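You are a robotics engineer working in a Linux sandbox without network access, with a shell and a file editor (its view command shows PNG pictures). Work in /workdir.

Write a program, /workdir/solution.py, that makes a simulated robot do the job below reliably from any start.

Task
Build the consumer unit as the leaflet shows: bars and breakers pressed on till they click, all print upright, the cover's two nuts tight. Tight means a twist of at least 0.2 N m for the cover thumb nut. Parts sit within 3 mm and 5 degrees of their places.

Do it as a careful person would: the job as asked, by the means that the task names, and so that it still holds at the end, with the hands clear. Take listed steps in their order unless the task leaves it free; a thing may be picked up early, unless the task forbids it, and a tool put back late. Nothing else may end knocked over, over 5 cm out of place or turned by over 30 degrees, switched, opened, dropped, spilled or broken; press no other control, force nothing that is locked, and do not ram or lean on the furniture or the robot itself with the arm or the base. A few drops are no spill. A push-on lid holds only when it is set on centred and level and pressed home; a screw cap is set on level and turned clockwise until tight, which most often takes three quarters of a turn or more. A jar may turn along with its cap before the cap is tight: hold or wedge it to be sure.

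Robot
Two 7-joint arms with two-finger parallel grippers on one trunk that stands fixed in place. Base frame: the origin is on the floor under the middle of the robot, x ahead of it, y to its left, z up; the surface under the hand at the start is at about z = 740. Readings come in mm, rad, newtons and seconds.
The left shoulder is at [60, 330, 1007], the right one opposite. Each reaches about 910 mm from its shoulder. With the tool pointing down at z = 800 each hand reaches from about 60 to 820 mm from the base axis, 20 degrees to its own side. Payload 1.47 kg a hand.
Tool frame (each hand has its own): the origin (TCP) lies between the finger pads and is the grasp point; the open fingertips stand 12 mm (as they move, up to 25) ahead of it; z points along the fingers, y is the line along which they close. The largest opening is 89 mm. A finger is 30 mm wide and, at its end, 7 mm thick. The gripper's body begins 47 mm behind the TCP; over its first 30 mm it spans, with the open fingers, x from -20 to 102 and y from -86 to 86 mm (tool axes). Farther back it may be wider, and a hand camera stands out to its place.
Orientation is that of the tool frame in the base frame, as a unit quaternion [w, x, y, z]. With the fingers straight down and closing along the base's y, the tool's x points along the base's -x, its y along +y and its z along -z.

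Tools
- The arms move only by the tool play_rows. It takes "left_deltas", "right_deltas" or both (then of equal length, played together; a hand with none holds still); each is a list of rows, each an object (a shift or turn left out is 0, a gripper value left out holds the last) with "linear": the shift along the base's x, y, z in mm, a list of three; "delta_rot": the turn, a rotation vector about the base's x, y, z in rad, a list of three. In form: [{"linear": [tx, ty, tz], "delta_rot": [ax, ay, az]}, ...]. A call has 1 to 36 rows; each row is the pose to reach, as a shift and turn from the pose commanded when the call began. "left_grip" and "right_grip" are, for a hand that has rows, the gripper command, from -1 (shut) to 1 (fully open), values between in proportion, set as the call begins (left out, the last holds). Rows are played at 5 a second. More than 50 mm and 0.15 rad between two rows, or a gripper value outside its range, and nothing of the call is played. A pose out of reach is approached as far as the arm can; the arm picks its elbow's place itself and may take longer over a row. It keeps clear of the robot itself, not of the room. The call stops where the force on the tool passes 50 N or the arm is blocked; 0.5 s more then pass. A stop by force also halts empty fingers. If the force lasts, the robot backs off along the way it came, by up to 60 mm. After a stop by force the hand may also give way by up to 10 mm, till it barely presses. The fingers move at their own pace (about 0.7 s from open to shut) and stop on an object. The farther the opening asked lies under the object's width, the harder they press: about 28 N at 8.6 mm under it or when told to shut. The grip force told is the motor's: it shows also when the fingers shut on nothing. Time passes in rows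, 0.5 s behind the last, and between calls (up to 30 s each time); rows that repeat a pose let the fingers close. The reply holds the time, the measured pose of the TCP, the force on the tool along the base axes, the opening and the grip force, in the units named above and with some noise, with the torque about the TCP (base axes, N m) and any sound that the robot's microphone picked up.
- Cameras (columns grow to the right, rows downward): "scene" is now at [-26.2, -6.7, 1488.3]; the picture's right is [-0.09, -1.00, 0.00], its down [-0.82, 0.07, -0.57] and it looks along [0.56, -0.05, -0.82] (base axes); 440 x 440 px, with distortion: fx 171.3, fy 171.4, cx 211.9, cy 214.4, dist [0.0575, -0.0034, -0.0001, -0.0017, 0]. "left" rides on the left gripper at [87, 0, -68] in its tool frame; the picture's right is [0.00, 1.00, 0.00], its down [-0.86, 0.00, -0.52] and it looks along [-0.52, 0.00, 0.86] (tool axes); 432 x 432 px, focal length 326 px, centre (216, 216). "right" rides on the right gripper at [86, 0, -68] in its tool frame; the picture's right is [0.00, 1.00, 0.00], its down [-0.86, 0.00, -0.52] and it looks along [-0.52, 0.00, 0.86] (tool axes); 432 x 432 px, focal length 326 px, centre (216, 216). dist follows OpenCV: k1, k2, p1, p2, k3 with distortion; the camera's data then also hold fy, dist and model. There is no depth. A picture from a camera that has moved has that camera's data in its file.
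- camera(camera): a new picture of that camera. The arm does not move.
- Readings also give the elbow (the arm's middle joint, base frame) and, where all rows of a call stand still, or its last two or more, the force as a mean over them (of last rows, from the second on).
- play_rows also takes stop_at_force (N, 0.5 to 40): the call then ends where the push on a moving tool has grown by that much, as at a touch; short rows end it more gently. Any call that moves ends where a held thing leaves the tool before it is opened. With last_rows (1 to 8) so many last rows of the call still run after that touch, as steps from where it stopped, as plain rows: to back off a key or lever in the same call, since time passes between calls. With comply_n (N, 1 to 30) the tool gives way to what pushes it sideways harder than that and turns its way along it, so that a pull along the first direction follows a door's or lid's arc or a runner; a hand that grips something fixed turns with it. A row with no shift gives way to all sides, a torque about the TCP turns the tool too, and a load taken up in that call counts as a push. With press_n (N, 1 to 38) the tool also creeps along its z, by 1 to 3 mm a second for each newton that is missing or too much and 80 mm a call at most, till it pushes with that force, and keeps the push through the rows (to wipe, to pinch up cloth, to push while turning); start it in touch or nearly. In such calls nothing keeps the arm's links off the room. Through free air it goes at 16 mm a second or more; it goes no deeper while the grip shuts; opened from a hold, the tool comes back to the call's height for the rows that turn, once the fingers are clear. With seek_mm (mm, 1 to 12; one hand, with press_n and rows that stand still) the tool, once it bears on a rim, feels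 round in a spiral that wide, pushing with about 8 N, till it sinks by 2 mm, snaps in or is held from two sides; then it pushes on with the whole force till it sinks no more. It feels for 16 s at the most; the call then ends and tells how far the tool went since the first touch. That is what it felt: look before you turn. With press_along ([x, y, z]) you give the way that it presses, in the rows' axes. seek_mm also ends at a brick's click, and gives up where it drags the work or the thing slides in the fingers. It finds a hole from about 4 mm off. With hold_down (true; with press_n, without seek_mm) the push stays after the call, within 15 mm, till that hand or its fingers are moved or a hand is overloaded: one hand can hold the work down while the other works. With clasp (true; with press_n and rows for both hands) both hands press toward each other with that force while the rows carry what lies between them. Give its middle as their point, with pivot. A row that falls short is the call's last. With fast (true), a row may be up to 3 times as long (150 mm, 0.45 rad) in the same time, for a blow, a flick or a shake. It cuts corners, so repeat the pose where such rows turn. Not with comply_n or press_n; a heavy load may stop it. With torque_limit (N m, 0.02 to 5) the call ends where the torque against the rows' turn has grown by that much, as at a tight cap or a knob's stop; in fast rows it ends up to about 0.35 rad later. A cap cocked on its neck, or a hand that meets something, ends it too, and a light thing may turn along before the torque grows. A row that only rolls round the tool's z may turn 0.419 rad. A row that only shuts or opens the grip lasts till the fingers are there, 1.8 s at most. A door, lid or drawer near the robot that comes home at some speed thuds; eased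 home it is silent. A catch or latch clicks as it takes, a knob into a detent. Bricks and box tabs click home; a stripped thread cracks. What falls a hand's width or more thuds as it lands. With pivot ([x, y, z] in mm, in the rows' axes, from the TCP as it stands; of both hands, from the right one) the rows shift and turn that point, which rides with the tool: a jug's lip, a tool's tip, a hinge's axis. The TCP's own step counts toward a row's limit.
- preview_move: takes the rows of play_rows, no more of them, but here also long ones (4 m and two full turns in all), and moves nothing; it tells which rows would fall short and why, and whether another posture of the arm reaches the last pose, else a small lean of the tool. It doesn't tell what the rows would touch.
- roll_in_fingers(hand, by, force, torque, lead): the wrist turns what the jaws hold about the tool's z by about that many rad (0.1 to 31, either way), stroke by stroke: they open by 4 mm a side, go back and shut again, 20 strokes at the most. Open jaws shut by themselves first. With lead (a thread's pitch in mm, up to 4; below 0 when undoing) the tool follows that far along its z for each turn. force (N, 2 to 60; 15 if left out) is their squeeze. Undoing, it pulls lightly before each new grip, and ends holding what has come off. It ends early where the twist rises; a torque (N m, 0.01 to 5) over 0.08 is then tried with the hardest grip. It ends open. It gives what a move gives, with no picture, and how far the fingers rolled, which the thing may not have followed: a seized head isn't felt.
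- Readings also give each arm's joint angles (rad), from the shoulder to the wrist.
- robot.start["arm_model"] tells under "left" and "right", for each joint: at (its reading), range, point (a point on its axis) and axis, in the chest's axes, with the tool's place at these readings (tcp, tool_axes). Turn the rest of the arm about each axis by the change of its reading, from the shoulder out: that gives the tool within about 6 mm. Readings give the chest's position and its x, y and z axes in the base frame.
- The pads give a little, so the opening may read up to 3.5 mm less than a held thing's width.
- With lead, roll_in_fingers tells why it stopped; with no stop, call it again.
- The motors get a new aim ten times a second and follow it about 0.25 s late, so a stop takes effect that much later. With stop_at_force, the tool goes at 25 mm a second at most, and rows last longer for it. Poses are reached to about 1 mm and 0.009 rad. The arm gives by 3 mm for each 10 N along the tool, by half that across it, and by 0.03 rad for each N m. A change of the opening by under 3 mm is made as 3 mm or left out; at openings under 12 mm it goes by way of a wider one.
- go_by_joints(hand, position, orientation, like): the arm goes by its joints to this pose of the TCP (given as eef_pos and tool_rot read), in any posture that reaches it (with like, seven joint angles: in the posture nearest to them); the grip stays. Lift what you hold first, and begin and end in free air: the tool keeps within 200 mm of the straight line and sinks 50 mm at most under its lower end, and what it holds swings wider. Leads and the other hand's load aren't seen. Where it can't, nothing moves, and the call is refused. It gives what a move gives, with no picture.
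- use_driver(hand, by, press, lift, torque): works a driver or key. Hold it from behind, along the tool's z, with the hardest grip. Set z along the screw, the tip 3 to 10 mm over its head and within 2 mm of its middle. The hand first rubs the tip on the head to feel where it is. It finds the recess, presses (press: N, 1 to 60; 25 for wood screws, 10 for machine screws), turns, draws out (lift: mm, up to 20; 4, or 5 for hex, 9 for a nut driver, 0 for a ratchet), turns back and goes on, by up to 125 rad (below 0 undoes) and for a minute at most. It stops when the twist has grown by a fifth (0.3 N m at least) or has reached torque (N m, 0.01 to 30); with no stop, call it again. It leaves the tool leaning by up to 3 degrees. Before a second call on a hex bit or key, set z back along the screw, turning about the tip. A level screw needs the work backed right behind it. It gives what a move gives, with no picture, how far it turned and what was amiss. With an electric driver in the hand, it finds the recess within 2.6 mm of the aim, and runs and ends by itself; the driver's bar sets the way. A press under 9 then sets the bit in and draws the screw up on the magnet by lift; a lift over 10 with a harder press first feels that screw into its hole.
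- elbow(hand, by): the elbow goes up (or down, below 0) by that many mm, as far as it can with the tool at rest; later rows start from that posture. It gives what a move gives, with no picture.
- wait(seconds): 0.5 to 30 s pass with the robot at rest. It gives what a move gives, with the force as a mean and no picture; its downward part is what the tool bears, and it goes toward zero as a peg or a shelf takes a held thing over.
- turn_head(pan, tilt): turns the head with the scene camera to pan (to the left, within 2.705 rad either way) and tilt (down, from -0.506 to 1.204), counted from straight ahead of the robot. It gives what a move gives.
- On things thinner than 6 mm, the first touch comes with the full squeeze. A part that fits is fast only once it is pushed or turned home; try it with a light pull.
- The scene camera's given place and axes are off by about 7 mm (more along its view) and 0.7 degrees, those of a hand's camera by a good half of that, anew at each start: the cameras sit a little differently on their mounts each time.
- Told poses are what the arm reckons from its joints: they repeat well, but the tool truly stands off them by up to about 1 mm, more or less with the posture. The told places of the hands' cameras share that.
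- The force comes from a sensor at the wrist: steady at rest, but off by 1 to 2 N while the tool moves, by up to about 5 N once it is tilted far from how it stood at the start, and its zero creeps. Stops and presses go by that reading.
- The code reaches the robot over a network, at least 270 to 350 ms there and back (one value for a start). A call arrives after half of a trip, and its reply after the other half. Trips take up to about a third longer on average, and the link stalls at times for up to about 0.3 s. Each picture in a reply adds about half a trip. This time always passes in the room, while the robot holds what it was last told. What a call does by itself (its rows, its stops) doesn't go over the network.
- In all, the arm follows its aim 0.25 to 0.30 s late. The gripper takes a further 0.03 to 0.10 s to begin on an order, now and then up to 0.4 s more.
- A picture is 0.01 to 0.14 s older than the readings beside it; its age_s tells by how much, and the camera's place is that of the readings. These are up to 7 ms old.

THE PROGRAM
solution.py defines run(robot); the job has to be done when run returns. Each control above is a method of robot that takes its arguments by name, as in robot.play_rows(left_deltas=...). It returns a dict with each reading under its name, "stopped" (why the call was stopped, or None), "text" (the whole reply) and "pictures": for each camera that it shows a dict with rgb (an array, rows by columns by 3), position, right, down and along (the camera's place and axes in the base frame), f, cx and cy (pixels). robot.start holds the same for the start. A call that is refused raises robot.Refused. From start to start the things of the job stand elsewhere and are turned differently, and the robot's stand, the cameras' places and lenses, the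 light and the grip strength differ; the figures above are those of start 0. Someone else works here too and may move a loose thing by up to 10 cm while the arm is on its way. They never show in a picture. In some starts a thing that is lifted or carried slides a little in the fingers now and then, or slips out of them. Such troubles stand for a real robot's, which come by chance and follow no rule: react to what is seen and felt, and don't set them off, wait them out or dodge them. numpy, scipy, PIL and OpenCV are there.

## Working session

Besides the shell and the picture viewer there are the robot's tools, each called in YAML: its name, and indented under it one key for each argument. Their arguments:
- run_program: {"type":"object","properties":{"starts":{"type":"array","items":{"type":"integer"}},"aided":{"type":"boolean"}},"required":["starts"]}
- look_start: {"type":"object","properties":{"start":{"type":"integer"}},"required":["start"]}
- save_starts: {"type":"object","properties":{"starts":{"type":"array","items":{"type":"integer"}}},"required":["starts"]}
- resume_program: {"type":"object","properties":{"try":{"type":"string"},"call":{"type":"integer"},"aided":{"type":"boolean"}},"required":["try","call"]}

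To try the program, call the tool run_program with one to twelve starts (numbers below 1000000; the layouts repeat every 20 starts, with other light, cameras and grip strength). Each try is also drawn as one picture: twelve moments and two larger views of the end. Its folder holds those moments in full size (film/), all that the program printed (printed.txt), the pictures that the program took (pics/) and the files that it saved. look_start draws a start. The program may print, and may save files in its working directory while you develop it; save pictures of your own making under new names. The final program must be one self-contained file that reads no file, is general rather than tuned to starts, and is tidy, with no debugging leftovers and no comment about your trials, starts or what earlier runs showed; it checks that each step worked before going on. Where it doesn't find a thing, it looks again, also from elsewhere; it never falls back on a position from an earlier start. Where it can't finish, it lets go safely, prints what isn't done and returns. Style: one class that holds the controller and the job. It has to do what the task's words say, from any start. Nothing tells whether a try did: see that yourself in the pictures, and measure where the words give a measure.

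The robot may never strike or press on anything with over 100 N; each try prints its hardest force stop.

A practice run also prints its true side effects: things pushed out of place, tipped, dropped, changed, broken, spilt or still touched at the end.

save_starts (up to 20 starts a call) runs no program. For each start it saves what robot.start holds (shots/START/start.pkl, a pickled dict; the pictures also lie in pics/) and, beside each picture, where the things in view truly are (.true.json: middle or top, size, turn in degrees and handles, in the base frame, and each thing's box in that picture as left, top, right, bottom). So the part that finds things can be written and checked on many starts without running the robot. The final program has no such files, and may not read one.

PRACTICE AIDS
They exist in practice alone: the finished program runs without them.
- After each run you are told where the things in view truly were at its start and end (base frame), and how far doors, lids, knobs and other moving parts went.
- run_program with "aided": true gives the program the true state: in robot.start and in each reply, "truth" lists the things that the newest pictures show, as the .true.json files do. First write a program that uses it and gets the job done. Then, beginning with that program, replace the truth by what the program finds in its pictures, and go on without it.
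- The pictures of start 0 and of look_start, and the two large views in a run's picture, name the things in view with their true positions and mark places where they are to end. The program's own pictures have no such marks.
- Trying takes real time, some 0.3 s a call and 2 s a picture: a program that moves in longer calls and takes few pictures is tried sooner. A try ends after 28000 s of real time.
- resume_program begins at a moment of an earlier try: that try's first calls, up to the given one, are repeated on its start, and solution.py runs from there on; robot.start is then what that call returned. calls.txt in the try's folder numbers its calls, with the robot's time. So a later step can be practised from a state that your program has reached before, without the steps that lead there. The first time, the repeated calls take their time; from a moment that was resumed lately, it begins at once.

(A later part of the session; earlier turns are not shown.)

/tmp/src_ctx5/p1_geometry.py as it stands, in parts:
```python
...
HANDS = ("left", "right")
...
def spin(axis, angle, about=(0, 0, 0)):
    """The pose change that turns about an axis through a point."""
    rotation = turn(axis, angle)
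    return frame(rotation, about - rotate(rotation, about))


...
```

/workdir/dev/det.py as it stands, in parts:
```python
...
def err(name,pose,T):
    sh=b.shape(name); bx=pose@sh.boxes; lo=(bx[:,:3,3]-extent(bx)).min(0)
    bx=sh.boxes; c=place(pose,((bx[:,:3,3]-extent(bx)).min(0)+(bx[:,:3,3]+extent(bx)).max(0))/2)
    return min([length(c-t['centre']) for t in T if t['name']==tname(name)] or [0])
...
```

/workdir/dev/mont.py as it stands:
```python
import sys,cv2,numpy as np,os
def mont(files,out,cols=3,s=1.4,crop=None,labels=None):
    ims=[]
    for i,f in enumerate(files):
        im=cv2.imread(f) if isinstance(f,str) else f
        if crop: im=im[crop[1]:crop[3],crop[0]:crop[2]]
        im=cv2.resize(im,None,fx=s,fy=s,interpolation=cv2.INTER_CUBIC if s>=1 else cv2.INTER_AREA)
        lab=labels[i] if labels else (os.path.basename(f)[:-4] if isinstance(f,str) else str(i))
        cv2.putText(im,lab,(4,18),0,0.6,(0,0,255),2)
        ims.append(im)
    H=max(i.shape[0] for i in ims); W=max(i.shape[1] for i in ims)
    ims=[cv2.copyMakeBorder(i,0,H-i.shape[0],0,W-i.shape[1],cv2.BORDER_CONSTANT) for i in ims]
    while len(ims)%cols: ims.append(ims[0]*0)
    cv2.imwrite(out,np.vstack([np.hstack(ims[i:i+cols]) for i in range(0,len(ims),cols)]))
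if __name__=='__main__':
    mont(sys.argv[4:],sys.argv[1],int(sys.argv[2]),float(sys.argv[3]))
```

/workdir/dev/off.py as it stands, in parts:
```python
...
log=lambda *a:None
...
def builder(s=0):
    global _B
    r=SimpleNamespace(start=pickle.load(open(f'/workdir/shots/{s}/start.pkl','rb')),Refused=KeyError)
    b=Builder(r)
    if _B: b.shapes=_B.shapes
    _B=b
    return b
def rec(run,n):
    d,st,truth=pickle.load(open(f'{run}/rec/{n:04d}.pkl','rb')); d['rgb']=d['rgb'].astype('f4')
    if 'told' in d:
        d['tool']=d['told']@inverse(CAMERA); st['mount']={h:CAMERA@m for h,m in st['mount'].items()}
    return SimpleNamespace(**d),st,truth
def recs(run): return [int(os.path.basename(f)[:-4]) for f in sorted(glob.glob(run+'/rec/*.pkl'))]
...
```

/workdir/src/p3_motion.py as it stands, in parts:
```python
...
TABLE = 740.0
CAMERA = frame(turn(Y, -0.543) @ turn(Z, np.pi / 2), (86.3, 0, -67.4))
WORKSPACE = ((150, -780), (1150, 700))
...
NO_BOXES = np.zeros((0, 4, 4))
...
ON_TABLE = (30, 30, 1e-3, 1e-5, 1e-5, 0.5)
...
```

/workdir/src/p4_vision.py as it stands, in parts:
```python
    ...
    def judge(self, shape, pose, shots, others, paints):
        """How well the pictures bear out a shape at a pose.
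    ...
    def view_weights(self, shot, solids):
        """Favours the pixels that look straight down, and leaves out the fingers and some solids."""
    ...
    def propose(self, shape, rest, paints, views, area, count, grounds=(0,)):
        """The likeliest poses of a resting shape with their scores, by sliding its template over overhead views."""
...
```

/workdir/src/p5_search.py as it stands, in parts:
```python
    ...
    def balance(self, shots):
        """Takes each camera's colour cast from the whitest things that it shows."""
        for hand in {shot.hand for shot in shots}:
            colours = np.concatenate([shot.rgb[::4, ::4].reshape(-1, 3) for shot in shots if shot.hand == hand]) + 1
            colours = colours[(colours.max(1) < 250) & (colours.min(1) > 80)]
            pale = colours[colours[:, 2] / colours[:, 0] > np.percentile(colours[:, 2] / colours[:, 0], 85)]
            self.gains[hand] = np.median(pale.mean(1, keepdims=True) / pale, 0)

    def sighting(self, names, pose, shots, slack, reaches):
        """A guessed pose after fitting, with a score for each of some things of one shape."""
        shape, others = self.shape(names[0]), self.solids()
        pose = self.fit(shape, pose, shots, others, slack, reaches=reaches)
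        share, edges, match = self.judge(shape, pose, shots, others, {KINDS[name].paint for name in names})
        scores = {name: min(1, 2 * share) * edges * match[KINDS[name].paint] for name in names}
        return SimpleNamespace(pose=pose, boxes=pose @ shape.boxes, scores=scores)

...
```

```bash
cd /workdir && cat src/p7*
```

```text
    # ------------------------------------------------------------ handling the parts

    def close_on(self, hand, name, grasp, pose, first_shot, slack):
        """Glides from the stand-off to a grasp, feeling its way, and grips; notes how the part is held."""
        tool, opening, shape = pose @ grasp.tools[0], self.width(hand), self.shape(name)
        self.glide(hand, tool @ shift(-0.9 * STAND_OFF * Z))
        self.glide(hand, tool, stop_at_force=7, step=5)
        gripped = apart(self.tool(hand), tool)[0] < 3
        if gripped:
            self.settle(hand, tool, within=1.0)
            self.open_to(hand, 0)
            gripped = abs(self.width(hand) - grasp.widths[0] + 1) < 3
        if not gripped:
            self.open_to(hand, opening)
            self.nudge(hand, -STAND_OFF * tool[:3, 2])
            raise RuntimeError("the fingers did not get hold of it")
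        shot = self.shoot(hand)
        pose = self.fit(shape, pose, [first_shot, shot], self.others(name), slack, reaches=(6, 4, 3, 2, 2))
        off = inverse(shot.tool) @ pose @ grasp.tools[0]
        pose = frame(turn(Y, turn_vector(off[:3, :3])[1]), off[:3, 3] * (1, 0, 1)) @ inverse(grasp.tools[0])
        self.held[hand] = SimpleNamespace(name=name, pose=pose, grasp=grasp, doubts=0,
                                          shape=self.traced(shape, shot.tool @ pose, shot))

    def let_go(self, hand, gap=2.5):
        """Opens the fingers a little; gives the part's name and pose."""
        held = self.held.pop(hand)
        pose = self.tool(hand) @ held.pose
        self.open_to(hand, held.grasp.widths[0] + 2 * gap)
        return held.name, pose

    def pick(self, name):
        """Grips a part and lifts it; one that cannot be gripped where it lies is drawn aside instead."""
        plan = self.plan_pick(name)
        if not plan or len(self.missed) % 3 == 2:
            self.missed += self.missed[-1:]
            return self.drag(name)
        hand, grasp = plan
        planned, gaps = self.poses[name] @ grasp.tools, (8, 5, 2.5)
        rooms = np.array([self.finger_room(planned, grasp.widths, gap, self.solids(name), 3)[0] for gap in gaps])
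        self.open_to(hand, grasp.widths[0] + 2 * gaps[np.argmax(rooms >= rooms[-1] - 0.1)])
        self.go_to(hand, self.stood_off(planned[0]), planned[0])
        shot = self.shoot(hand)
        self.recheck(shot, name)
        distance, angle = apart(self.poses[name] @ grasp.tools[0], planned[0])
        if distance > 12 or angle > 0.2 or not np.isfinite(self.hold_costs(name, grasp, self.poses[name])[0]):
            raise RuntimeError("it has to be taken in another way")
        slack, pose = self.slack(name), self.poses.pop(name)
        self.lost[name], self.clicked = pose[:3, 3], False
        self.missed.append(grasp.tools[0])
        self.close_on(hand, name, grasp, pose, shot, slack)
        gripped = self.tool(hand)
        if self.nudge(hand, CARRY_HEIGHT * Z, step=5, stop_at_force=9):
            self.glide(hand, gripped, step=5, stop_at_force=9)
            self.let_go(hand)
            raise RuntimeError("it is stuck")
        del self.lost[name], self.missed[-1]
        self.track(hand)

    def drag(self, name):
        hand, tool, way = self.plan_drag(name)
        self.open_to(hand, 50)
        self.go_to(hand, self.stood_off(tool), tool)
        self.recheck(self.shoot(hand), name)
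        self.lost[name] = self.poses.pop(name)[:3, 3]
        self.open_to(hand, 0)
        self.glide(hand, shift(-5 * Z) @ tool, stop_at_force=3, step=4)
        self.push(hand, 4, way, stop_at_force=12)
        self.nudge(hand, CARRY_HEIGHT * Z, step=15)

    def hand_over(self, giver, grasp, pose):
        taker, held = OTHER[giver], self.held[giver]
        self.open_to(taker, grasp.widths[0] + 12)
        self.go_to(giver, pose @ inverse(held.pose))
        self.track(giver)
        tool = self.tool(giver) @ held.pose @ grasp.tools[0]
        self.go_to(taker, self.stood_off(tool), tool, make_way=False)
        shot = self.shoot(taker)
        seen, score, _ = self.measure(held.name, self.slid_poses(giver)[:20], [shot], IN_THE_AIR)
        if score < POOR_FIT:
            raise RuntimeError("it cannot be made out in the fingers")
        giver_boxes = self.tool(giver) @ gripper_boxes(self.width(giver))
        if self.finger_room(seen @ grasp.tools, grasp.widths, 6, giver_boxes)[0] < 0:
            raise RuntimeError("it has slid into the way")
        self.close_on(taker, held.name, grasp, seen, shot, IN_THE_AIR)
        self.let_go(giver, gap=5)
        self.nudge(giver, -STAND_OFF * self.tool(giver)[:3, 2])
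        self.track(taker)

    def put_down(self, hand):
        """Lays the held part on bare table, to be found there anew."""
        tool = self.plan_put_down(hand) @ inverse(self.held[hand].pose)
        self.go_to(hand, shift(CARRY_HEIGHT * Z) @ tool, tool)
        self.glide(hand, shift(-10 * Z) @ tool, stop_at_force=3, step=4)
        name, pose = self.let_go(hand, gap=4)
        self.lost[name] = pose[:3, 3]
        self.nudge(hand, CARRY_HEIGHT * Z)

    def pass_on(self, hand):
        """Takes a held part to its place, or to the other hand, or back to the table."""
        name, grasp = self.held[hand].name, self.held_grasp(hand)
        costs, meeting = self.seat_costs(hand, name, grasp)[:, 0], [np.inf]
        if name in BARS + MODULES and costs.min() > HAND_OVER_COST + 3:
            meeting = self.plan_hand_over(hand, name, grasp, np.zeros(1))
        if self.held[hand].doubts > 2:
            self.put_down(hand)
        elif meeting[0] + 1 < costs.min():
            self.hand_over(hand, *meeting[2:])
        elif np.isfinite(costs.min()):
            self.seat(hand, self.seats(name)[costs.argmin()])
        else:
            self.put_down(hand)

    # ------------------------------------------------------------ building

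    def seat(self, hand, seat):
        """Lowers the held part to its place, steered by pictures of it and the base, and leaves it there."""
        held = self.held[hand]
        name, shape = held.name, self.shape(held.name)
        entry, aside = shape.entry * Z, -3 * X * (name in MODULES)

        def goal(offset=0 * Z):
            return self.poses["base"] @ shift(offset) @ seat @ inverse(held.pose)

        def look():
            self.recheck(self.track(hand), "base")
            if not np.isfinite(self.hold_costs(name, self.held_grasp(hand), self.poses["base"] @ seat, True)[0]):
                raise RuntimeError("it has slid too far in the fingers")

        def height():
            return self.tool(hand)[2, 3] - goal()[2, 3]

        self.go_to(hand, self.over_seat(name, goal(aside)), goal())
        look()
        self.settle(hand, self.over_seat(name, goal(aside)), held.pose[:3, 3], within=1.2)
        if self.glide(hand, goal(aside + entry), stop_at_force=7, step=5):
            raise RuntimeError("it met something on its way down")
        look()
        self.settle(hand, goal(entry), held.pose[:3, 3])
        self.clicked = False
        self.glide(hand, goal(-2 * Z), stop_at_force=4, step=3)
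        newtons, low_enough = (10, 6.5) if name in BARS + MODULES else (4, 2.5)
        self.push(hand, newtons, comply_n=1.5)
        for reach in (1.2, 1.8, 2.6):
            if height() > low_enough:
                self.wiggle(hand, 4, reach, 1 / max(shape.radius, 80), self.tool(hand)[:3, :3] @ held.pose[:3, 3])
                self.push(hand, newtons, comply_n=1.5)
        down = height() < low_enough
        self.push(hand, 1, comply_n=1.5)
        if not down:
            raise RuntimeError("it does not go down to its place")
        self.let_go(hand)
        self.placed = {name: seat}
        self.glide(hand, self.over_seat(name, self.tool(hand)), step=15)

    def push(self, hand, newtons, way=(0, 0, 0), **options):
        """Presses straight down with a force while the tool shifts sideways."""
        self.nudge(hand, way, step=0.7, hold=5, press_n=newtons, press_along=[0, 0, -1], **options)

    def wiggle(self, hand, newtons, reach, twist=0.0, pivot=(0, 0, 0)):
        """Moves the tool to and fro while it presses down, so that a part goes in where it fits."""
        waves = reach * np.sin(np.outer(np.arange(1, 37) * np.pi / 18, (3, 4, 5)))
        rows = [{"linear": [x, y, 0], "delta_rot": [0, 0, twist * arc]} for x, y, arc in waves.tolist()]
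        self.command("play_rows", **{hand + "_deltas": rows}, press_n=newtons, press_along=[0, 0, -1],
                     pivot=[float(v) for v in pivot])

    def press_till_click(self, hand, tool):
        """Presses harder and harder, and steers against the arm's give so that the part stays upright."""
        at_rest, drift, steered = self.force(hand), np.zeros(3), np.zeros(3)
        self.glide(hand, shift(-2 * Z) @ tool, stop_at_force=4, step=3)
        for newtons in (6, 10, 14, 18, 22, 26, 30, 34, 38):
            miss = (tool[:3, 3] - self.tool(hand)[:3, 3] + GIVE * (self.force(hand) - at_rest)) * (1, 1, 0)
            drift += 0.4 * miss * (newtons > 6)
            steered += miss + drift
            self.push(hand, newtons, miss + drift)
            if self.clicked:
                break
        for reach in (1.2, 2.2):
            if not self.clicked:
                self.wiggle(hand, newtons, reach)
        if not self.clicked:
            self.nudge(hand, 0.15 * steered - 4 * Z, step=0.5, hold=2)
        log("    pressed", newtons, self.clicked, "height", self.tool(hand)[2, 3] - tool[2, 3])
        for share in (2 / 3, 1 / 3, 0.05):
            self.push(hand, max(share * newtons, 1), -steered / 3)

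    def inspect(self, hand, name):
        """Raises unless a part is seen to stand in its place."""
        shot = self.shoot(hand)
        self.recheck(shot, "base")
        if not self.stands(name, self.placed[name], [shot], FAIR_FIT):
            self.lost[name] = (self.poses["base"] @ self.placed.pop(name))[:3, 3]
            raise RuntimeError("it does not stand in its place")

    def hover(self, choices, rise, name):
        """Takes a hand over the handiest of some series of tool poses at a part, given in the base's frame."""
        plans = []
        for hand, (index, tools) in itertools.product(HANDS, enumerate(self.poses["base"] @ choices)):
            cost, postures = self.reach(hand, tools, shift(rise * Z) @ tools)
            room = clearance(tools[:, None] @ gripper_boxes(NUT_WIDTH + 6), self.obstacles("base", name)).min()
            plans.append((cost.mean() + 2 * np.ptp(postures[:, 6]) + 100 * (room < 3), hand, index))
        _, hand, index = min(plans)
        tool = self.poses["base"] @ choices[index, 0]
        self.go_to(hand, shift(rise * Z) @ tool, tool)
        return hand, index

    def press_home(self, name):
        """Presses on a part with the shut fingers, beside its toggle, till it clicks."""
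        top = KINDS[name].seat + ((0, 3, 62) if name in MODULES else (0, 0, 27))
        presses = frame(turn(Z, [0, np.pi]) @ turn(X, np.pi), top + finger_tip(0) * Z)
        rise = max(CARRY_HEIGHT - top[2], 35)
        hand, index = self.hover(presses[:, None], rise, name)
        self.open_to(hand, 50)
        self.inspect(hand, name)
        if not self.clicked:
            tool = self.poses["base"] @ presses[index]
            self.open_to(hand, 0)
            self.settle(hand, shift(20 * Z) @ tool, within=0.8)
            self.press_till_click(hand, tool)
            self.nudge(hand, rise * Z, step=15)
            self.open_to(hand, 50)
            self.inspect(hand, name)
        if not self.clicked:
            raise RuntimeError("it does not click")

    def fasten(self, name):
        """Makes a part fast that stands in its place."""
        if name in NUTS:
            self.tighten(name)
        elif name == "cover":
            self.inspect(min(HANDS, key=lambda hand: apart(self.tool(hand), self.poses["base"])[0]), name)
        else:
            self.press_home(name)
        self.placed, self.missed = {}, []
        self.add(name)

    def add(self, name):
        self.done.append(name)
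        self.shapes["base"] = base_shape([
            (KINDS[part].paint if material == "paint" else material, shift(KINDS[part].seat) @ b)
            for part in self.done if part not in NUTS for material, b in self.shape(part).parts])

    def tighten(self, name):
        """Turns a nut down its stud in short strokes, with the fingers set off to clear the modules."""
        stud = KINDS[name].seat * (1, 1, 0) + (RIM + 9.5 + finger_tip(NUT_WIDTH)) * Z
        holds = frame(turn(Z, [0, np.pi]) @ turn(X, np.pi), stud + 10 * np.sign(stud[0]) * X)
        hand, index = self.hover(spin(Z, [0, STROKE / 2, -STROKE / 2], stud) @ holds[:, None], 50, name)
        self.open_to(hand, NUT_WIDTH + 5)
        self.inspect(hand, name)
        middle, axis = self.poses["base"] @ holds[index], place(inverse(holds[index]), stud)

        def stroke(angle, sink, opening, **options):
            """Sets the fingers, then turns about the stud to an angle from the middle."""
            now = self.tool(hand)[:3, :3]
            swing = (angle + angle_about(Z, now[:, 1], middle[:3, 1])) * Z
            return self.nudge(hand, -sink * Z, swing, delay=3, pivot=(now @ axis).tolist(),
                              **self.grip(hand, opening), **options)

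        def twist():
            lever = self.tool(hand)[:3, :3] @ axis / 1000
            return self.state[hand + "_wrist_torque"][2] - np.cross(lever, self.force(hand))[2]

        def holds_twist():
            """Turns on in small steps, and tells whether the twist at rest has passed its mark."""
            slack, most = twist(), 0.0
            for angle in STROKE / 2 - 0.04 * np.arange(1, 20):
                if most < 1.2 * TIGHT:
                    stroke(angle, 0, 0, hold=2)
                    most = max(most, twist() - slack)
            log("    twist", most)
            return most > TIGHT

        self.settle(hand, shift(50 * Z) @ middle, within=0.8)
        if self.glide(hand, middle, stop_at_force=7, step=5):
            raise RuntimeError("the fingers met something")
        snug = tight = False
        for count in range(45):
            stroke(STROKE / 2, -0.8 * (count > 0 and not snug), NUT_WIDTH + 5, fast=True, roll=0.35)
            if snug:
                tight, snug = holds_twist(), False
            else:
                snug = bool(stroke(-STROKE / 2, 0.8, 0, torque_limit=0.8 * TIGHT, roll=0.14))
            if tight:
                break
        stroke(0, 0, NUT_WIDTH + 5)
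        self.nudge(hand, 30 * Z, step=15)
        top = self.feel(hand, self.poses["base"] @ shift((finger_tip(0) - finger_tip(NUT_WIDTH) + 6.5) * Z) @ holds[index])
        log("    nut top", top - self.table, "strokes", count)
        if not tight or top > self.table + RIM + 3 + NUT_HEIGHT + 1.5:
            raise RuntimeError("it does not turn down tight")

    def feel(self, hand, tool):
        """The height at which the shut fingers touch something on their way down to a pose."""
        start = self.tool(hand)
        self.open_to(hand, 0)
        self.glide(hand, tool, stop_at_force=4, step=3)
        height = self.tool(hand)[2, 3] - finger_tip(0)
        self.glide(hand, shift(20 * Z) @ start, step=15)
        return height

    def back_off(self):
        """Lifts the hands clear of the things on the table."""
        for hand in HANDS:
            rise = self.table + CARRY_HEIGHT - lowest(self.tool(hand) @ self.hand_boxes(hand))
            if rise > 10:
                self.nudge(hand, rise * Z, step=15)

    def next_part(self):
        return PARTS[len(self.done)]

    def advance(self):
        """Takes the next step of the job."""
        name = self.next_part()
        if not self.calibrated:
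            return self.explore()
        for needed in ["base"] + [name] * (not self.held and not self.placed):
            if needed not in self.poses:
                self.lost.setdefault(needed, None)
        if self.lost:
            self.search()
        elif self.held:
            self.pass_on(next(iter(self.held)))
        elif self.placed:
            self.fasten(name)
        else:
            self.pick(name)

    def recover(self, troubles):
        """Gets clear after a step has failed; after several, looks the whole table over."""
        if len(self.held) == 2:
            self.let_go(next(iter(self.held)), gap=5)
        for held in self.held.values():
            held.doubts += 1
        self.back_off()
        if troubles % 3 == 0 and self.calibrated and not self.lost:
            self.review(self.survey(), list(self.poses))

    def install(self):
        """Works on the next part till it is fast; gives what went wrong if it cannot."""
        name, troubles = self.next_part(), []
        for _ in range(60):
            try:
                self.advance()
            except Exception as trouble:
                troubles.append(str(trouble))
                    self.recover(len(troubles))
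            if name in self.done:
                return None
            if len(troubles) > 12 or sum("not found" in trouble for trouble in troubles) > 2:
                break
        return troubles[-1] if troubles else "it never came to its place"

    def withdraw(self):
        """Lays down whatever is still held and takes both hands away."""
        for hand in list(self.held):
            with contextlib.suppress(RuntimeError, self.robot.Refused):
                self.put_down(hand)
        for hand in HANDS:
            with contextlib.suppress(RuntimeError, self.robot.Refused):
                self.park(hand)

    def build(self):
        trouble = None
        while len(self.done) < len(PARTS) and not trouble:
            trouble = self.install()
        self.withdraw()
        if trouble:
            print(f"Stopped at the {self.next_part()}: {trouble}. Not done: {', '.join(PARTS[len(self.done):])}.")


def run(robot):
    Builder(robot).build()
```

```bash
cd /workdir && cat dev/hooks.py; cat dev/hooks2.py 2>/dev/null; cat dev/off.py; cat dev/det.py; cat dev/lg.sh; ls runs; df -h . | tail -1
```

```text
# ================= development hooks (not part of the final program) =================
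import os as _os, pickle as _pickle, time as _time, traceback as _tb, sys as _sys
_LOG = None
def log(*a):
    global _LOG
    if _LOG is None: _LOG = open('log.txt', 'w', buffering=1)
    _LOG.write(' '.join(np.array2string(x, precision=2, suppress_small=True, max_line_width=250) if isinstance(x, np.ndarray) else ('%.3f' % x if isinstance(x, float) else str(x)) for x in a) + '\n')
def pose6(p): return np.r_[p[:3, 3], np.degrees(turn_vector(p[:3, :3]))]
class _Proxy:
    def __init__(s, robot):
        s._r = robot; s.start = robot.start; s.Refused = robot.Refused; s.n = 0; s.truth = None; s.t = 0
    def __getattr__(s, name):
        f = getattr(s._r, name)
        def g(**kw):
            s.n += 1
            try: r = f(**kw)
            except s.Refused as e:
                log('  #%d' % s.n, name, 'REFUSED', str(e)[:200]); raise
            if 'truth' in r: s.truth = r['truth']
            if name == 'wait' and kw['seconds'] == 0.5: s.t = r['time_s']
            elif name != 'camera':
                h = kw.get('hand') or ('left' if 'left_deltas' in kw else 'right')
                d = ''
                if name == 'play_rows':
                    rows = kw[h + '_deltas']; d = '%dx %s %s' % (len(rows), np.round(rows[-1]['linear'], 1), np.round(rows[-1]['delta_rot'], 3))
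                    d += ' ' + ' '.join('%s=%s' % (k, v if isinstance(v, bool) else np.round(v, 2)) for k, v in kw.items() if not k.endswith('_deltas'))
                ex = [l for l in r['text'].split('\n') if l and not l.startswith(('left_', 'right_', 'chest', 'head', 'time_s', 'left joints', 'right joints', 'truth'))]
                s.t = r['time_s']
                log('  #%d t%.0f' % (s.n, r['time_s']), h[0], name[:4], d, '->', r[h + '_eef_pos'], 'F', r.get(h + '_mean force') or r[h + '_force'], 'T', r[h + '_wrist_torque'], 'w', r[h + '_width'], r[h + '_joint angles'] if name != 'play_rows' else '', ' | '.join(ex)[:300])
            return r
        return g
def _wrap(name, after=None, before=None):
    f = getattr(Builder, name, None)
    if f is None: return
    def g(self, *a, **k):
        if before: before(self, *a, **k)
        t = _time.process_time()
        try: r = f(self, *a, **k)
        finally: pass
        if after: after(self, r, _time.process_time() - t, *a, **k)
        return r
    setattr(Builder, name, g)
def snapshot(self):
    return {k: v for k, v in self.__dict__.items() if k not in ('robot', 'shapes', 'surveys')}
def _shot(self, shot, t, hand):
    _os.makedirs('rec', exist_ok=True)
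    shot.n = self.robot.n
    d = dict(vars(shot)); d['rgb'] = d['rgb'].astype(np.uint8)
    st = snapshot(self); st['state'] = {k: v for k, v in st['state'].items() if k != 'pictures'}
    _pickle.dump((d, st, self.robot.truth), open('rec/%04d.pkl' % shot.n, 'wb'))
    log('  #%d shot' % shot.n, hand)
_wrap('shoot', _shot)
_wrap('calibrate', lambda s, r, t, *a: log('calibrated cpu', t, 'table', s.table, 'base', pose6(s.poses['base']), 'L', pose6(inverse(CAMERA)@s.mount['left']), s.gains['left'], 'R', pose6(inverse(CAMERA)@s.mount['right']), s.gains['right']))
_wrap('detect', lambda s, r, t, names, shots, *a, **k: log('detect cpu', t, [x.n for x in shots], 'missing', [n for n in names if n not in s.poses], {n: np.round(pose6(s.poses[n])[:3]).tolist() for n in names if n in s.poses}))
exec(open('/workdir/dev/hooks2.py').read())
def run(robot):
    p = _Proxy(robot); t = _time.time()
    try:
        dev_run(p)
    except Exception:
        log(_tb.format_exc()); print(_tb.format_exc()[-600:])
    log('END sim %.0f real %.0f cpu %.0f calls %d' % (p.t, _time.time() - t, _time.process_time(), p.n))
def _measured(s, r, t, name, guesses, shots, slack, *a, **k):
    g = guesses[0]; d = inverse(g) @ r[0]
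    if name == s._want or len(guesses) > 1 or r[1] < 0.4 and r[2] > 0.3 or name == 'base' or slack != NEAR_TABLE or np.linalg.norm(d[:3, 3]) > 2: log('    measure', name, len(guesses), 'score', float(r[1]), 'share', float(r[2]), 'moved', pose6(d), *(['cpu', t] if t > 0.3 else []))
_wrap('measure', _measured)
Builder._want = None
def _begin(kind):
    def f(s, *a, **k):
        _os.makedirs('snap', exist_ok=True)
        st = snapshot(s); st['state'] = None
        _pickle.dump(st, open('snap/%04d.pkl' % s.robot.n, 'wb'))
        log('==', kind, '@%d' % s.robot.n, *[x for x in a if isinstance(x, str)], [h.name for h in s.held.values()])
    return f
for _n in ('pick', 'pass_on', 'search', 'fasten', 'explore', 'withdraw'): _wrap(_n, before=_begin(_n))
for _n in ('seat', 'hand_over', 'put_down', 'wiggle', 'drag', 'look_for', 'survey'): _wrap(_n, before=lambda s, *a, _n=_n, **k: log(' --', _n, *[x for x in a if isinstance(x, str)], *([a[1][:3, 3]] if _n == 'press' else [])))
def _planned(s, r, t, name):
    if not r: return log('    plan NONE')
    g = r[1]; T = s.poses[name] @ g.tools[0]
    log('    plan', r[0], 'w', float(g.widths[0]), 'lean', float(np.degrees(np.arccos(np.clip(-T[2, 2], -1, 1)))), 'tip', place(g.tools[0], finger_tip(g.widths[0]) * Z), 'cpu', t)
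_wrap('plan_pick', _planned)
_wrap('add', lambda s, r, t, name: log('DONE', name, 't', float(s.robot.t)))
_wrap('close_on', lambda s, r, t, hand, name, grasp, *a: log('    gripped off', pose6(s.held[hand].pose @ grasp.tools[0]), 'traced', len(s.held[hand].shape.edges)))
def _track(f):
    def g(s, hand):
        old = s.held[hand].pose; shot = f(s, hand); h = s.held[hand]
        log('    track', h.name, 'edges', float(s.judge(h.shape, shot.tool @ h.pose, [shot], s.others(h.name), [])[1]), *([] if np.allclose(old, h.pose) else ['SLID', pose6(inverse(old) @ h.pose)]))
        return shot
    return g
Builder.track = _track(Builder.track)
def _traced(name):
    f = getattr(Builder, name)
    def g(s, *a):
        try: return f(s, *a)
        except (RuntimeError, s.robot.Refused) as e: log('TROUBLE', name, str(e)[:150]); raise
        except Exception: log('TROUBLE BUG', _tb.format_exc()); raise
    setattr(Builder, name, g)
_traced('advance'); _traced('recover')
def restore(p, run, n):
    """a Builder in the state that a run's newest snapshot up to call n holds"""
    import glob
    start = p.start; p.start = _pickle.load(open('/workdir/shots/0/start.pkl', 'rb'))
    b = Builder(p); p.start = start
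    f = [f for f in sorted(glob.glob('/workdir/runs/%s/snap/*.pkl' % run)) if int(f[-8:-4]) <= n][-1]
    b.__dict__.update(_pickle.load(open(f, 'rb'))); b.state = start; p.n = n
    for h in b.held.values(): h.doubts = getattr(h, 'doubts', 0)
    if not isinstance(b.placed, dict): b.placed = {}; b.calibrated = True
    done, b.done = b.done, []
    for d in done: b.add(d)
    return b
def dev_run(p):
    Builder(p).build()
if _os.path.exists('/workdir/dev/hooks3.py'): exec(open('/workdir/dev/hooks3.py').read())
"""offline access to the program's code and to recorded runs"""
import os; os.environ['OMP_NUM_THREADS']=os.environ['OPENBLAS_NUM_THREADS']='1'
import sys,pickle,glob,time
sys.path.insert(0,'/workdir/dev')
from mont import mont
exec(compile(''.join(open(f).read() for f in sorted(glob.glob('/workdir/src/p*.py'))),'/workdir/solution.py','exec'))
np.set_printoptions(precision=2,suppress=True,linewidth=200)
def pose6(p): return np.r_[p[:3, 3], np.degrees(turn_vector(p[:3, :3]))]
log=lambda *a:None
_B=None
def builder(s=0):
    global _B
    r=SimpleNamespace(start=pickle.load(open(f'/workdir/shots/{s}/start.pkl','rb')),Refused=KeyError)
    b=Builder(r)
    if _B: b.shapes=_B.shapes
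    _B=b
    return b
def rec(run,n):
    d,st,truth=pickle.load(open(f'{run}/rec/{n:04d}.pkl','rb')); d['rgb']=d['rgb'].astype('f4')
    if 'told' in d:
        d['tool']=d['told']@inverse(CAMERA); st['mount']={h:CAMERA@m for h,m in st['mount'].items()}
    return SimpleNamespace(**d),st,truth
def recs(run): return [int(os.path.basename(f)[:-4]) for f in sorted(glob.glob(run+'/rec/*.pkl'))]
def rundir(s): return sorted(glob.glob(f'/workdir/runs/*_start{s}'))[-1]
def overlay(b,shot,items,s=2):
    im=cv2.resize(shot.rgb.astype(np.uint8)[:,:,::-1].copy(),None,fx=s,fy=s,interpolation=cv2.INTER_CUBIC)
    if not items: return im
    sol=np.concatenate([p@sh.boxes for sh,p in items])
    for sh,p in items:
        P=place(p,sh.edges); P=P[b.in_sight(shot,P,sol)]
        for u in b.project(shot,P)[0]: cv2.circle(im,tuple(int(v) for v in ((u+.5)*s-.5)*16),12,(255,0,255),-1,cv2.LINE_AA,4)
    return im
def items(b):
    it=[(b.shape(n),p) for n,p in b.poses.items()]
    return it+[(b.shape(v.name),b.tool(h)@v.pose) for h,v in b.held.items()]
from off import *
import collections
TN={'busbar':'insulated busbar','earth bar':'earth terminal bar','neutral bar':'neutral terminal bar','cover':'consumer unit cover','base':'consumer unit base','leaflet':'leaflet','first nut':'cover thumb nut','second nut':'cover thumb nut','earth leakage module':'earth leakage module'}
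def tname(n): return TN.get(n,n+' module')
b=builder()
def load(s):
    run=[r for r in sorted(glob.glob(f'/workdir/runs/*_start{s}')) if len(recs(r))>=16 and recs(r)[0]<10][-1]; ns=recs(run); R=[rec(run,k) for k in ns[:16]]
    b.__dict__.update(R[-1][1]); b.placed={}; b.shapes['base']=base_shape(); shots=[r[0] for r in R]
    T={(t['name'],tuple(t['centre'])):t for r in R for t in r[2]}
    b.calibrate(shots); b.balance(shots); b.poses={"base":b.poses["base"]}; return shots,list(T.values())
def err(name,pose,T):
    sh=b.shape(name); bx=pose@sh.boxes; lo=(bx[:,:3,3]-extent(bx)).min(0)
    bx=sh.boxes; c=place(pose,((bx[:,:3,3]-extent(bx)).min(0)+(bx[:,:3,3]+extent(bx)).max(0))/2)
    return min([length(c-t['centre']) for t in T if t['name']==tname(name)] or [0])
if __name__=='__main__':
  S=Builder.sightings; allf=[]
  def w(self,*a):
    r=S(self,*a); allf.extend((sc,n,x.pose) for x in r for n,sc in x.scores.items()); return r
  Builder.sightings=w
  COL=collections.defaultdict(list)
  for s in map(int,sys.argv[1:]):
    shots,T=load(s); allf.clear(); t=time.time()
    b.detect([n for n in KINDS if n!='base'],shots[:8],WORKSPACE); o='%d t%.0f '%(s,time.time()-t)
    for n in KINDS:
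        if n in('base','second nut'): continue
        f=[(sc,err(n,p,T)) for sc,m,p in allf if m==n and clearance(p@b.shape(n).boxes,b.solids(*[k for k in KINDS if k==n or k not in('base','cover','leaflet')]))>-2.5]
        good=sorted([sc for sc,e in f if e<(12 if n=='leaflet' else 5)])[::-1]+[0,0]; bad=max([sc for sc,e in f if e>=(12 if n=='leaflet' else 5)]+[0])
        e=err(n,b.poses[n],T) if n in b.poses else -1
        o+=' %s%s %2.0f/%-2.0f'%('' if 0<=e<(12 if n=='leaflet' else 5) else '***',n[:2]+n.split()[-1][:1],100*good[1 if 'nut' in n else 0],100*bad)
        if 0<=e<4:
            sh=b.shape(n); p=b.poses[n]; F=place(p,sh.faces); N=rotate(p[:3,:3],sh.normals)
            for shot in shots:
                seen=dot(unit(b.camera(shot)[:3,3]-F),N)>.35; seen[seen]=b.in_sight(shot,F[seen],b.solids())
                if seen.any():
                    c=b.balanced(shot,b.sample(shot,b.project(shot,F[seen])[0]))
                    for m,cc,nn in zip(sh.materials[seen],c,N[seen]): COL[KINDS[n].shape,KINDS[n].paint if m=='paint' else m,bool(nn[2]>.5)].append(cc)
    print(o)
  if os.environ.get('COL'):
    for k in sorted(COL):
        c=cv2.cvtColor(np.array(COL[k],'f4')[None],cv2.COLOR_RGB2HSV)[0]; c[:,0]=(c[:,0]+40)%360-40; print(*map(str,k),len(c),*[np.percentile(c[:,i],[5,25,50,75,95]).round(2 if i else 0) for i in range(3)])
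#!/bin/sh
# lg.sh run_dir from to : the log between two call numbers, shortened
awk -v a=$2 -v b=$3 '{ if (match($0,/^  #[0-9]+/)) n=substr($0,4,RLENGTH-3)+0; if (n>=a && n<=b) print }' /workdir/runs/$1/log.txt | grep -v " go_b" | sed -e 's/\[0\. 0\. 0\.\] //g' -e 's/press_along=\[[^]]*\]//' -e 's/; the commanded pose.*//' -e 's/stops so far: [0-9]*, the hardest at//' -e 's/stopped in row \([0-9]*\) ([a-z]* hand):/STOP\1/' -e 's/the force on the tool changed by as much as was asked/touch/' -e 's/  */ /g' -e 's/\([0-9]\.[0-9]\)[0-9]* *$/\1/' | cut -c1-${W:-190}
002_start1
003_start3
004_start17
005_start0
006_start17
007_start17
008_start17
009_start20
009_start21
009_start22
009_start23
010_start24
010_start25
010_start26
010_start27
010_start28
010_start29
010_start30
010_start31
010_start32
010_start33
010_start34
010_start35
011_start36
011_start37
011_start38
011_start39
012_start40
012_start53
013_start41
013_start42
013_start43
013_start44
013_start45
013_start46
013_start47
013_start48
013_start49
014_start40
014_start45
014_start47
015_start45
016_start40
016_start42
016_start45
016_start47
016_start48
016_start49
017_start42
018_start42
019_start42
020_start42
021_start60
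021_start61
021_start63
021_start64
021_start66
021_start70
021_start71
021_start72
021_start73
021_start75
021_start77
021_start79
/dev/vda        252G  5.9G   76G   8% /
```

```bash
cd /workdir && grep -v "^  #" runs/021_start73/log.txt | cut -c1-250; cat > dev/basedet.py <<'EOF'
from off import *
from det import err
b=builder()
def surveys(run):
    ns=recs(run); out=[]
    for l in open(run+'/log.txt'):
        if l.startswith('detect cpu') and "missing" in l:
            out.append(eval(l[l.index('['):l.index(']')+1]))
            if 'base' not in l[l.index('missing'):l.index('{')]: break
    return out
for run in sys.argv[1:]:
    for ns in surveys(run):
        R=[rec(run,k) for k in ns]; shots=[r[0] for r in R]
        T=[t for r in R for t in (r[2] or [])]
        b.poses={}; b.table=TABLE; b.mount=dict.fromkeys(HANDS,CAMERA); b.balance(shots)
        area=np.array(WORKSPACE,float)
        weights=[b.view_weights(s,NO_BOXES) for s in shots]
        views=functools.cache(functools.partial(b.overhead,shots,weights,area))
        sh=b.shapes['base']
        pr=b.propose(sh,np.eye(3),{None},views,area,6)
        o=[]
        for sc,p in pr:
            for q in (p,p@spin(Z,np.pi)):
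                s=b.sighting(['base'],q,shots,ON_TABLE,(8,5,3,2))
                j=b.judge(sh,s.pose,shots,NO_BOXES,[None])
                o.append('%.2f e%.0f>%.0f [%.2f %.2f %.2f]'%(sc,err('base',q,T),err('base',s.pose,T),j[0],j[1],j[2][None]))
        print(run[-11:],ns[0],b.gains['left'],b.gains['right'],' | '.join(o[:4]))
EOF
cd dev && python basedet.py ../runs/021_start*
```

```text
== explore @0 []
 -- survey
detect cpu 1.331 [4, 8, 11, 14, 18, 21, 24, 27] missing ['base'] {'leaflet': [975.0, -211.0, 740.0]}
TROUBLE advance the base is not found
== explore @27 []
 -- survey
detect cpu 1.148 [31, 34, 37, 40, 44, 47, 50, 53] missing ['base'] {'leaflet': [977.0, -210.0, 740.0]}
TROUBLE advance the base is not found
== explore @53 []
 -- survey
detect cpu 1.338 [57, 60, 63, 66, 70, 73, 76, 79] missing ['base'] {'leaflet': [979.0, -213.0, 740.0]}
TROUBLE advance the base is not found
== withdraw @79 []
END sim 124 real 105 cpu 5 calls 81
021_start60 4 [0.97 1.01 1.02] [0.98 1.   1.02] 0.40 e4>5 [1.00 0.63 0.87] | 0.40 e4>5 [1.00 0.38 0.04] | 0.05 e113>110 [0.96 0.26 0.04] | 0.05 e113>112 [0.96 0.20 0.02]
021_start61 4 [0.99 1.02 1.  ] [1.06 1.01 0.94] 0.30 e3>3 [0.93 0.54 0.66] | 0.30 e3>2 [0.93 0.42 0.03] | 0.06 e360>359 [0.74 0.27 0.05] | 0.06 e360>359 [0.74 0.22 0.05]
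021_start63 5 [0.94 1.01 1.06] [0.98 1.01 1.01] 0.33 e2>1 [1.00 0.49 0.65] | 0.33 e2>1 [1.00 0.32 0.03] | 0.05 e60>60 [1.00 0.23 0.09] | 0.05 e60>58 [1.00 0.24 0.05]
021_start64 4 [1. 1. 1.] [0.95 1.   1.06] 0.31 e4>3 [1.00 0.41 0.58] | 0.31 e4>3 [1.00 0.31 0.04] | 0.05 e58>57 [1.00 0.22 0.06] | 0.05 e58>58 [1.00 0.24 0.05]
021_start64 30 [1. 1. 1.] [0.95 1.   1.06] 0.29 e2>3 [0.81 0.46 0.63] | 0.29 e2>2 [0.80 0.31 0.04] | 0.06 e58>59 [0.90 0.20 0.06] | 0.06 e58>59 [0.90 0.22 0.05]
021_start64 56 [1.01 1.   1.  ] [0.95 1.   1.06] 0.29 e7>4 [1.00 0.45 0.67] | 0.29 e7>4 [1.00 0.35 0.03] | 0.05 e58>59 [0.97 0.21 0.04] | 0.05 e58>59 [0.97 0.22 0.05]
021_start66 5 [0.98 1.01 1.01] [0.98 1.01 1.01] 0.33 e4>3 [0.94 0.47 0.62] | 0.33 e4>4 [0.94 0.39 0.04] | 0.06 e110>109 [0.87 0.21 0.09] | 0.06 e110>108 [0.88 0.21 0.02]
021_start66 31 [0.98 1.01 1.02] [0.98 1.01 1.01] 0.32 e4>3 [0.94 0.46 0.73] | 0.32 e4>4 [0.94 0.36 0.05] | 0.06 e58>59 [1.00 0.23 0.05] | 0.06 e58>59 [1.00 0.23 0.05]
021_start70 4 [0.97 1.   1.03] [0.95 1.01 1.04] 0.28 e9>9 [1.00 0.57 0.75] | 0.28 e9>9 [1.00 0.37 0.04] | 0.05 e64>63 [1.00 0.22 0.05] | 0.05 e64>64 [1.00 0.24 0.05]
021_start71 4 [1.   1.02 0.98] [0.99 1.02 0.99] 0.35 e3>2 [0.92 0.53 0.71] | 0.35 e3>2 [0.92 0.43 0.04] | 0.05 e60>60 [0.96 0.22 0.06] | 0.05 e60>60 [0.96 0.24 0.04]
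021_start72 4 [0.92 0.99 1.11] [0.92 1.   1.09] 0.31 e6>9 [1.00 0.61 0.81] | 0.31 e6>7 [1.00 0.40 0.04] | 0.04 e366>370 [0.63 0.14 0.05] | 0.04 e366>371 [0.64 0.15 0.03]
021_start73 4 [0.95 1.01 1.04] [0.97 1.01 1.02] 0.22 e2>2 [0.94 0.38 0.53] | 0.22 e2>2 [0.95 0.32 0.05] | 0.05 e305>307 [0.85 0.18 0.02] | 0.05 e305>307 [0.85 0.17 0.02]
021_start73 31 [0.95 1.01 1.05] [0.97 1.01 1.02] 0.26 e5>3 [1.00 0.40 0.54] | 0.26 e5>3 [1.00 0.33 0.04] | 0.05 e54>55 [1.00 0.28 0.05] | 0.05 e54>55 [1.00 0.24 0.05]
021_start73 57 [0.95 1.01 1.04] [0.97 1.01 1.02] 0.24 e2>3 [0.91 0.38 0.51] | 0.24 e2>3 [0.90 0.33 0.04] | 0.04 e60>58 [0.83 0.21 0.05] | 0.04 e60>58 [0.81 0.19 0.04]
021_start75 5 [0.92 1.01 1.08] [0.96 1.01 1.03] 0.35 e1>3 [1.00 0.52 0.75] | 0.35 e1>4 [1.00 0.41 0.05] | 0.05 e283>283 [1.00 0.19 0.02] | 0.05 e283>282 [1.00 0.22 0.02]
021_start77 4 [0.96 1.01 1.04] [0.99 1.01 1.  ] 0.32 e7>5 [1.00 0.53 0.70] | 0.32 e7>6 [1.00 0.41 0.03] | 0.04 e109>111 [0.84 0.25 0.03] | 0.04 e109>107 [0.85 0.28 0.03]
021_start79 5 [0.99 1.01 1.  ] [0.95 1.01 1.04] 0.28 e2>1 [0.94 0.49 0.62] | 0.28 e2>1 [0.93 0.40 0.03] | 0.05 e324>326 [0.94 0.21 0.02] | 0.05 e324>326 [0.94 0.18 0.02]
```

```bash
cd /workdir && for s in 60 61 63 64 66 70 71 72 75 77 79; do grep -h "^calibrated\|calibration fits" runs/021_start$s/log.txt | sed -e 's/base.*L/L/' | cut -c1-330; done
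```

```text
calibrated cpu 0.606 table 739.765 L [ 0.97  1.95  8.23  0.29 -0.04 -0.2 ] [0.97 1.01 1.02] R [ 4.58  3.84 -0.44  0.38 -0.04  0.07] [0.98 1.   1.02]
    calibration fits [(0.71, 0.75), (0.31, 0.7), (1.0, 0.81), (0.64, 0.85), (1.0, 0.7), (0.91, 0.87), (0.95, 0.84), (0.97, 0.83), (0.96, 0.34), (0.95, 0.48), (0.95, 0.61), (0.94, 0.74)]
calibrated cpu 0.560 table 739.524 L [ 1.05  1.73  8.33  0.13 -0.07 -0.19] [0.96 1.01 1.03] R [ 4.69  3.85 -0.42  0.39 -0.09  0.06] [0.98 1.   1.02]
    calibration fits [(0.52, 0.64), (0.99, 0.8), (0.36, 0.88), (1.0, 0.83), (0.91, 0.85), (0.95, 0.85), (0.97, 0.83), (0.97, 0.66), (0.95, 0.43), (0.95, 0.62), (0.93, 0.69)]
calibrated cpu 0.507 table 739.494 L [-2.59 -1.1  -8.87 -0.16  0.23 -0.23] [0.99 1.02 1.  ] R [-0.83  0.15  3.09  0.65 -0.08 -0.6 ] [1.06 1.01 0.94]
    calibration fits [(0.77, 0.84), (0.43, 0.83), (0.93, 0.82), (0.71, 0.83), (0.97, 0.83), (0.94, 0.84), (0.91, 0.8), (0.93, 0.8), (0.97, 0.88), (0.95, 0.83), (0.96, 0.83), (0.96, 0.82)]
calibrated cpu 0.484 table 739.146 L [ 4.81 -2.9   2.37 -0.3   0.05 -0.07] [0.94 1.01 1.06] R [-0.3  -2.2  -4.38  0.07 -0.1   0.14] [0.98 1.01 1.01]
    calibration fits [(0.73, 0.76), (0.32, 0.82), (1.0, 0.8), (0.61, 0.82), (0.98, 0.78), (0.9, 0.83), (0.97, 0.84), (0.97, 0.83), (0.97, 0.83), (0.95, 0.83), (0.94, 0.84), (0.94, 0.83)]
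calibrated cpu 0.487 table 738.874 L [-3.86  4.8  -4.39  0.05  0.23  0.19] [1.01 1.   1.  ] R [-1.85 -2.6  -2.73  0.2   0.59 -0.35] [0.95 1.   1.06]
    calibration fits [(1.0, 0.84), (0.71, 0.84), (0.49, 0.83), (0.94, 0.76), (0.92, 0.86), (0.97, 0.74), (0.96, 0.83), (0.95, 0.85), (0.91, 0.69), (0.97, 0.7), (0.91, 0.61)]
calibrated cpu 0.529 table 739.503 L [-3.88  1.06 -5.02 -0.05  0.24  0.5 ] [0.98 1.01 1.02] R [ 3.63 -0.86 10.75 -0.19  0.14 -0.18] [0.98 1.01 1.01]
    calibration fits [(0.8, 0.84), (0.92, 0.74), (0.97, 0.73), (0.95, 0.68), (0.96, 0.71), (0.96, 0.74), (0.93, 0.81), (0.96, 0.8), (0.97, 0.81), (0.96, 0.86)]
calibrated cpu 0.538 table 739.820 L [-0.54  0.59  8.28  0.24 -0.05  0.37] [0.97 1.   1.03] R [ 2.15  5.04  1.51 -0.38  0.53  0.15] [0.95 1.01 1.04]
    calibration fits [(0.65, 0.87), (0.98, 0.82), (0.57, 0.82), (0.94, 0.86), (0.91, 0.85), (0.95, 0.85), (0.89, 0.79), (0.97, 0.87), (0.93, 0.75), (0.98, 0.87), (0.89, 0.67)]
calibrated cpu 0.589 table 739.693 L [ 1.73 -0.31  4.23  0.15  0.54 -0.2 ] [1.   1.02 0.98] R [-5.14  2.43  5.53  0.26  0.11  0.25] [0.99 1.02 0.99]
    calibration fits [(0.52, 0.77), (0.91, 0.84), (0.85, 0.82), (0.96, 0.77), (0.95, 0.79), (0.93, 0.84), (0.92, 0.76), (0.96, 0.8), (0.97, 0.8), (0.94, 0.82), (0.94, 0.88)]
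calibrated cpu 0.501 table 739.541 L [-0.86  3.77 10.78  0.25  0.42  0.26] [0.92 0.99 1.11] R [ 1.99 -2.87 -1.35  0.66  0.01 -0.01] [0.92 1.   1.09]
    calibration fits [(0.44, 0.82), (1.0, 0.81), (0.82, 0.84), (0.98, 0.83), (0.89, 0.84), (0.92, 0.78), (0.9, 0.78), (0.94, 0.86), (0.94, 0.8), (0.92, 0.72), (0.97, 0.87)]
calibrated cpu 0.500 table 739.442 L [-0.22  1.88  4.56 -0.11  0.15  0.02] [0.92 1.01 1.08] R [ 3.65  1.51  6.36 -0.12 -0.08  0.56] [0.96 1.01 1.03]
    calibration fits [(1.0, 0.81), (0.61, 0.77), (0.72, 0.82), (0.34, 0.88), (0.96, 0.89), (0.93, 0.82), (0.95, 0.86), (0.96, 0.87), (0.95, 0.82), (0.93, 0.81), (0.96, 0.8), (0.97, 0.76)]
calibrated cpu 0.600 table 739.868 L [ 3.49 -1.3  -4.54 -0.01 -0.43  0.27] [0.96 1.01 1.04] R [ 2.19  5.08 -4.03 -0.01 -0.03 -0.31] [0.99 1.01 1.  ]
    calibration fits [(0.73, 0.8), (0.31, 0.87), (1.0, 0.84), (0.62, 0.85), (0.96, 0.87), (0.91, 0.88), (0.97, 0.83), (0.95, 0.85), (0.97, 0.9), (0.97, 0.87), (0.96, 0.82), (0.95, 0.9)]
calibrated cpu 0.572 table 739.631 L [-1.14 -0.06 -4.2   0.06  0.39  0.07] [0.99 1.01 1.  ] R [ 1.49  1.64 -2.28  0.26 -0.25  0.16] [0.95 1.01 1.04]
    calibration fits [(0.95, 0.81), (0.66, 0.87), (0.8, 0.86), (0.49, 0.89), (0.97, 0.88), (0.92, 0.88), (0.94, 0.86), (0.95, 0.87), (0.96, 0.7), (0.97, 0.8), (0.96, 0.73), (0.96, 0.83)]
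```

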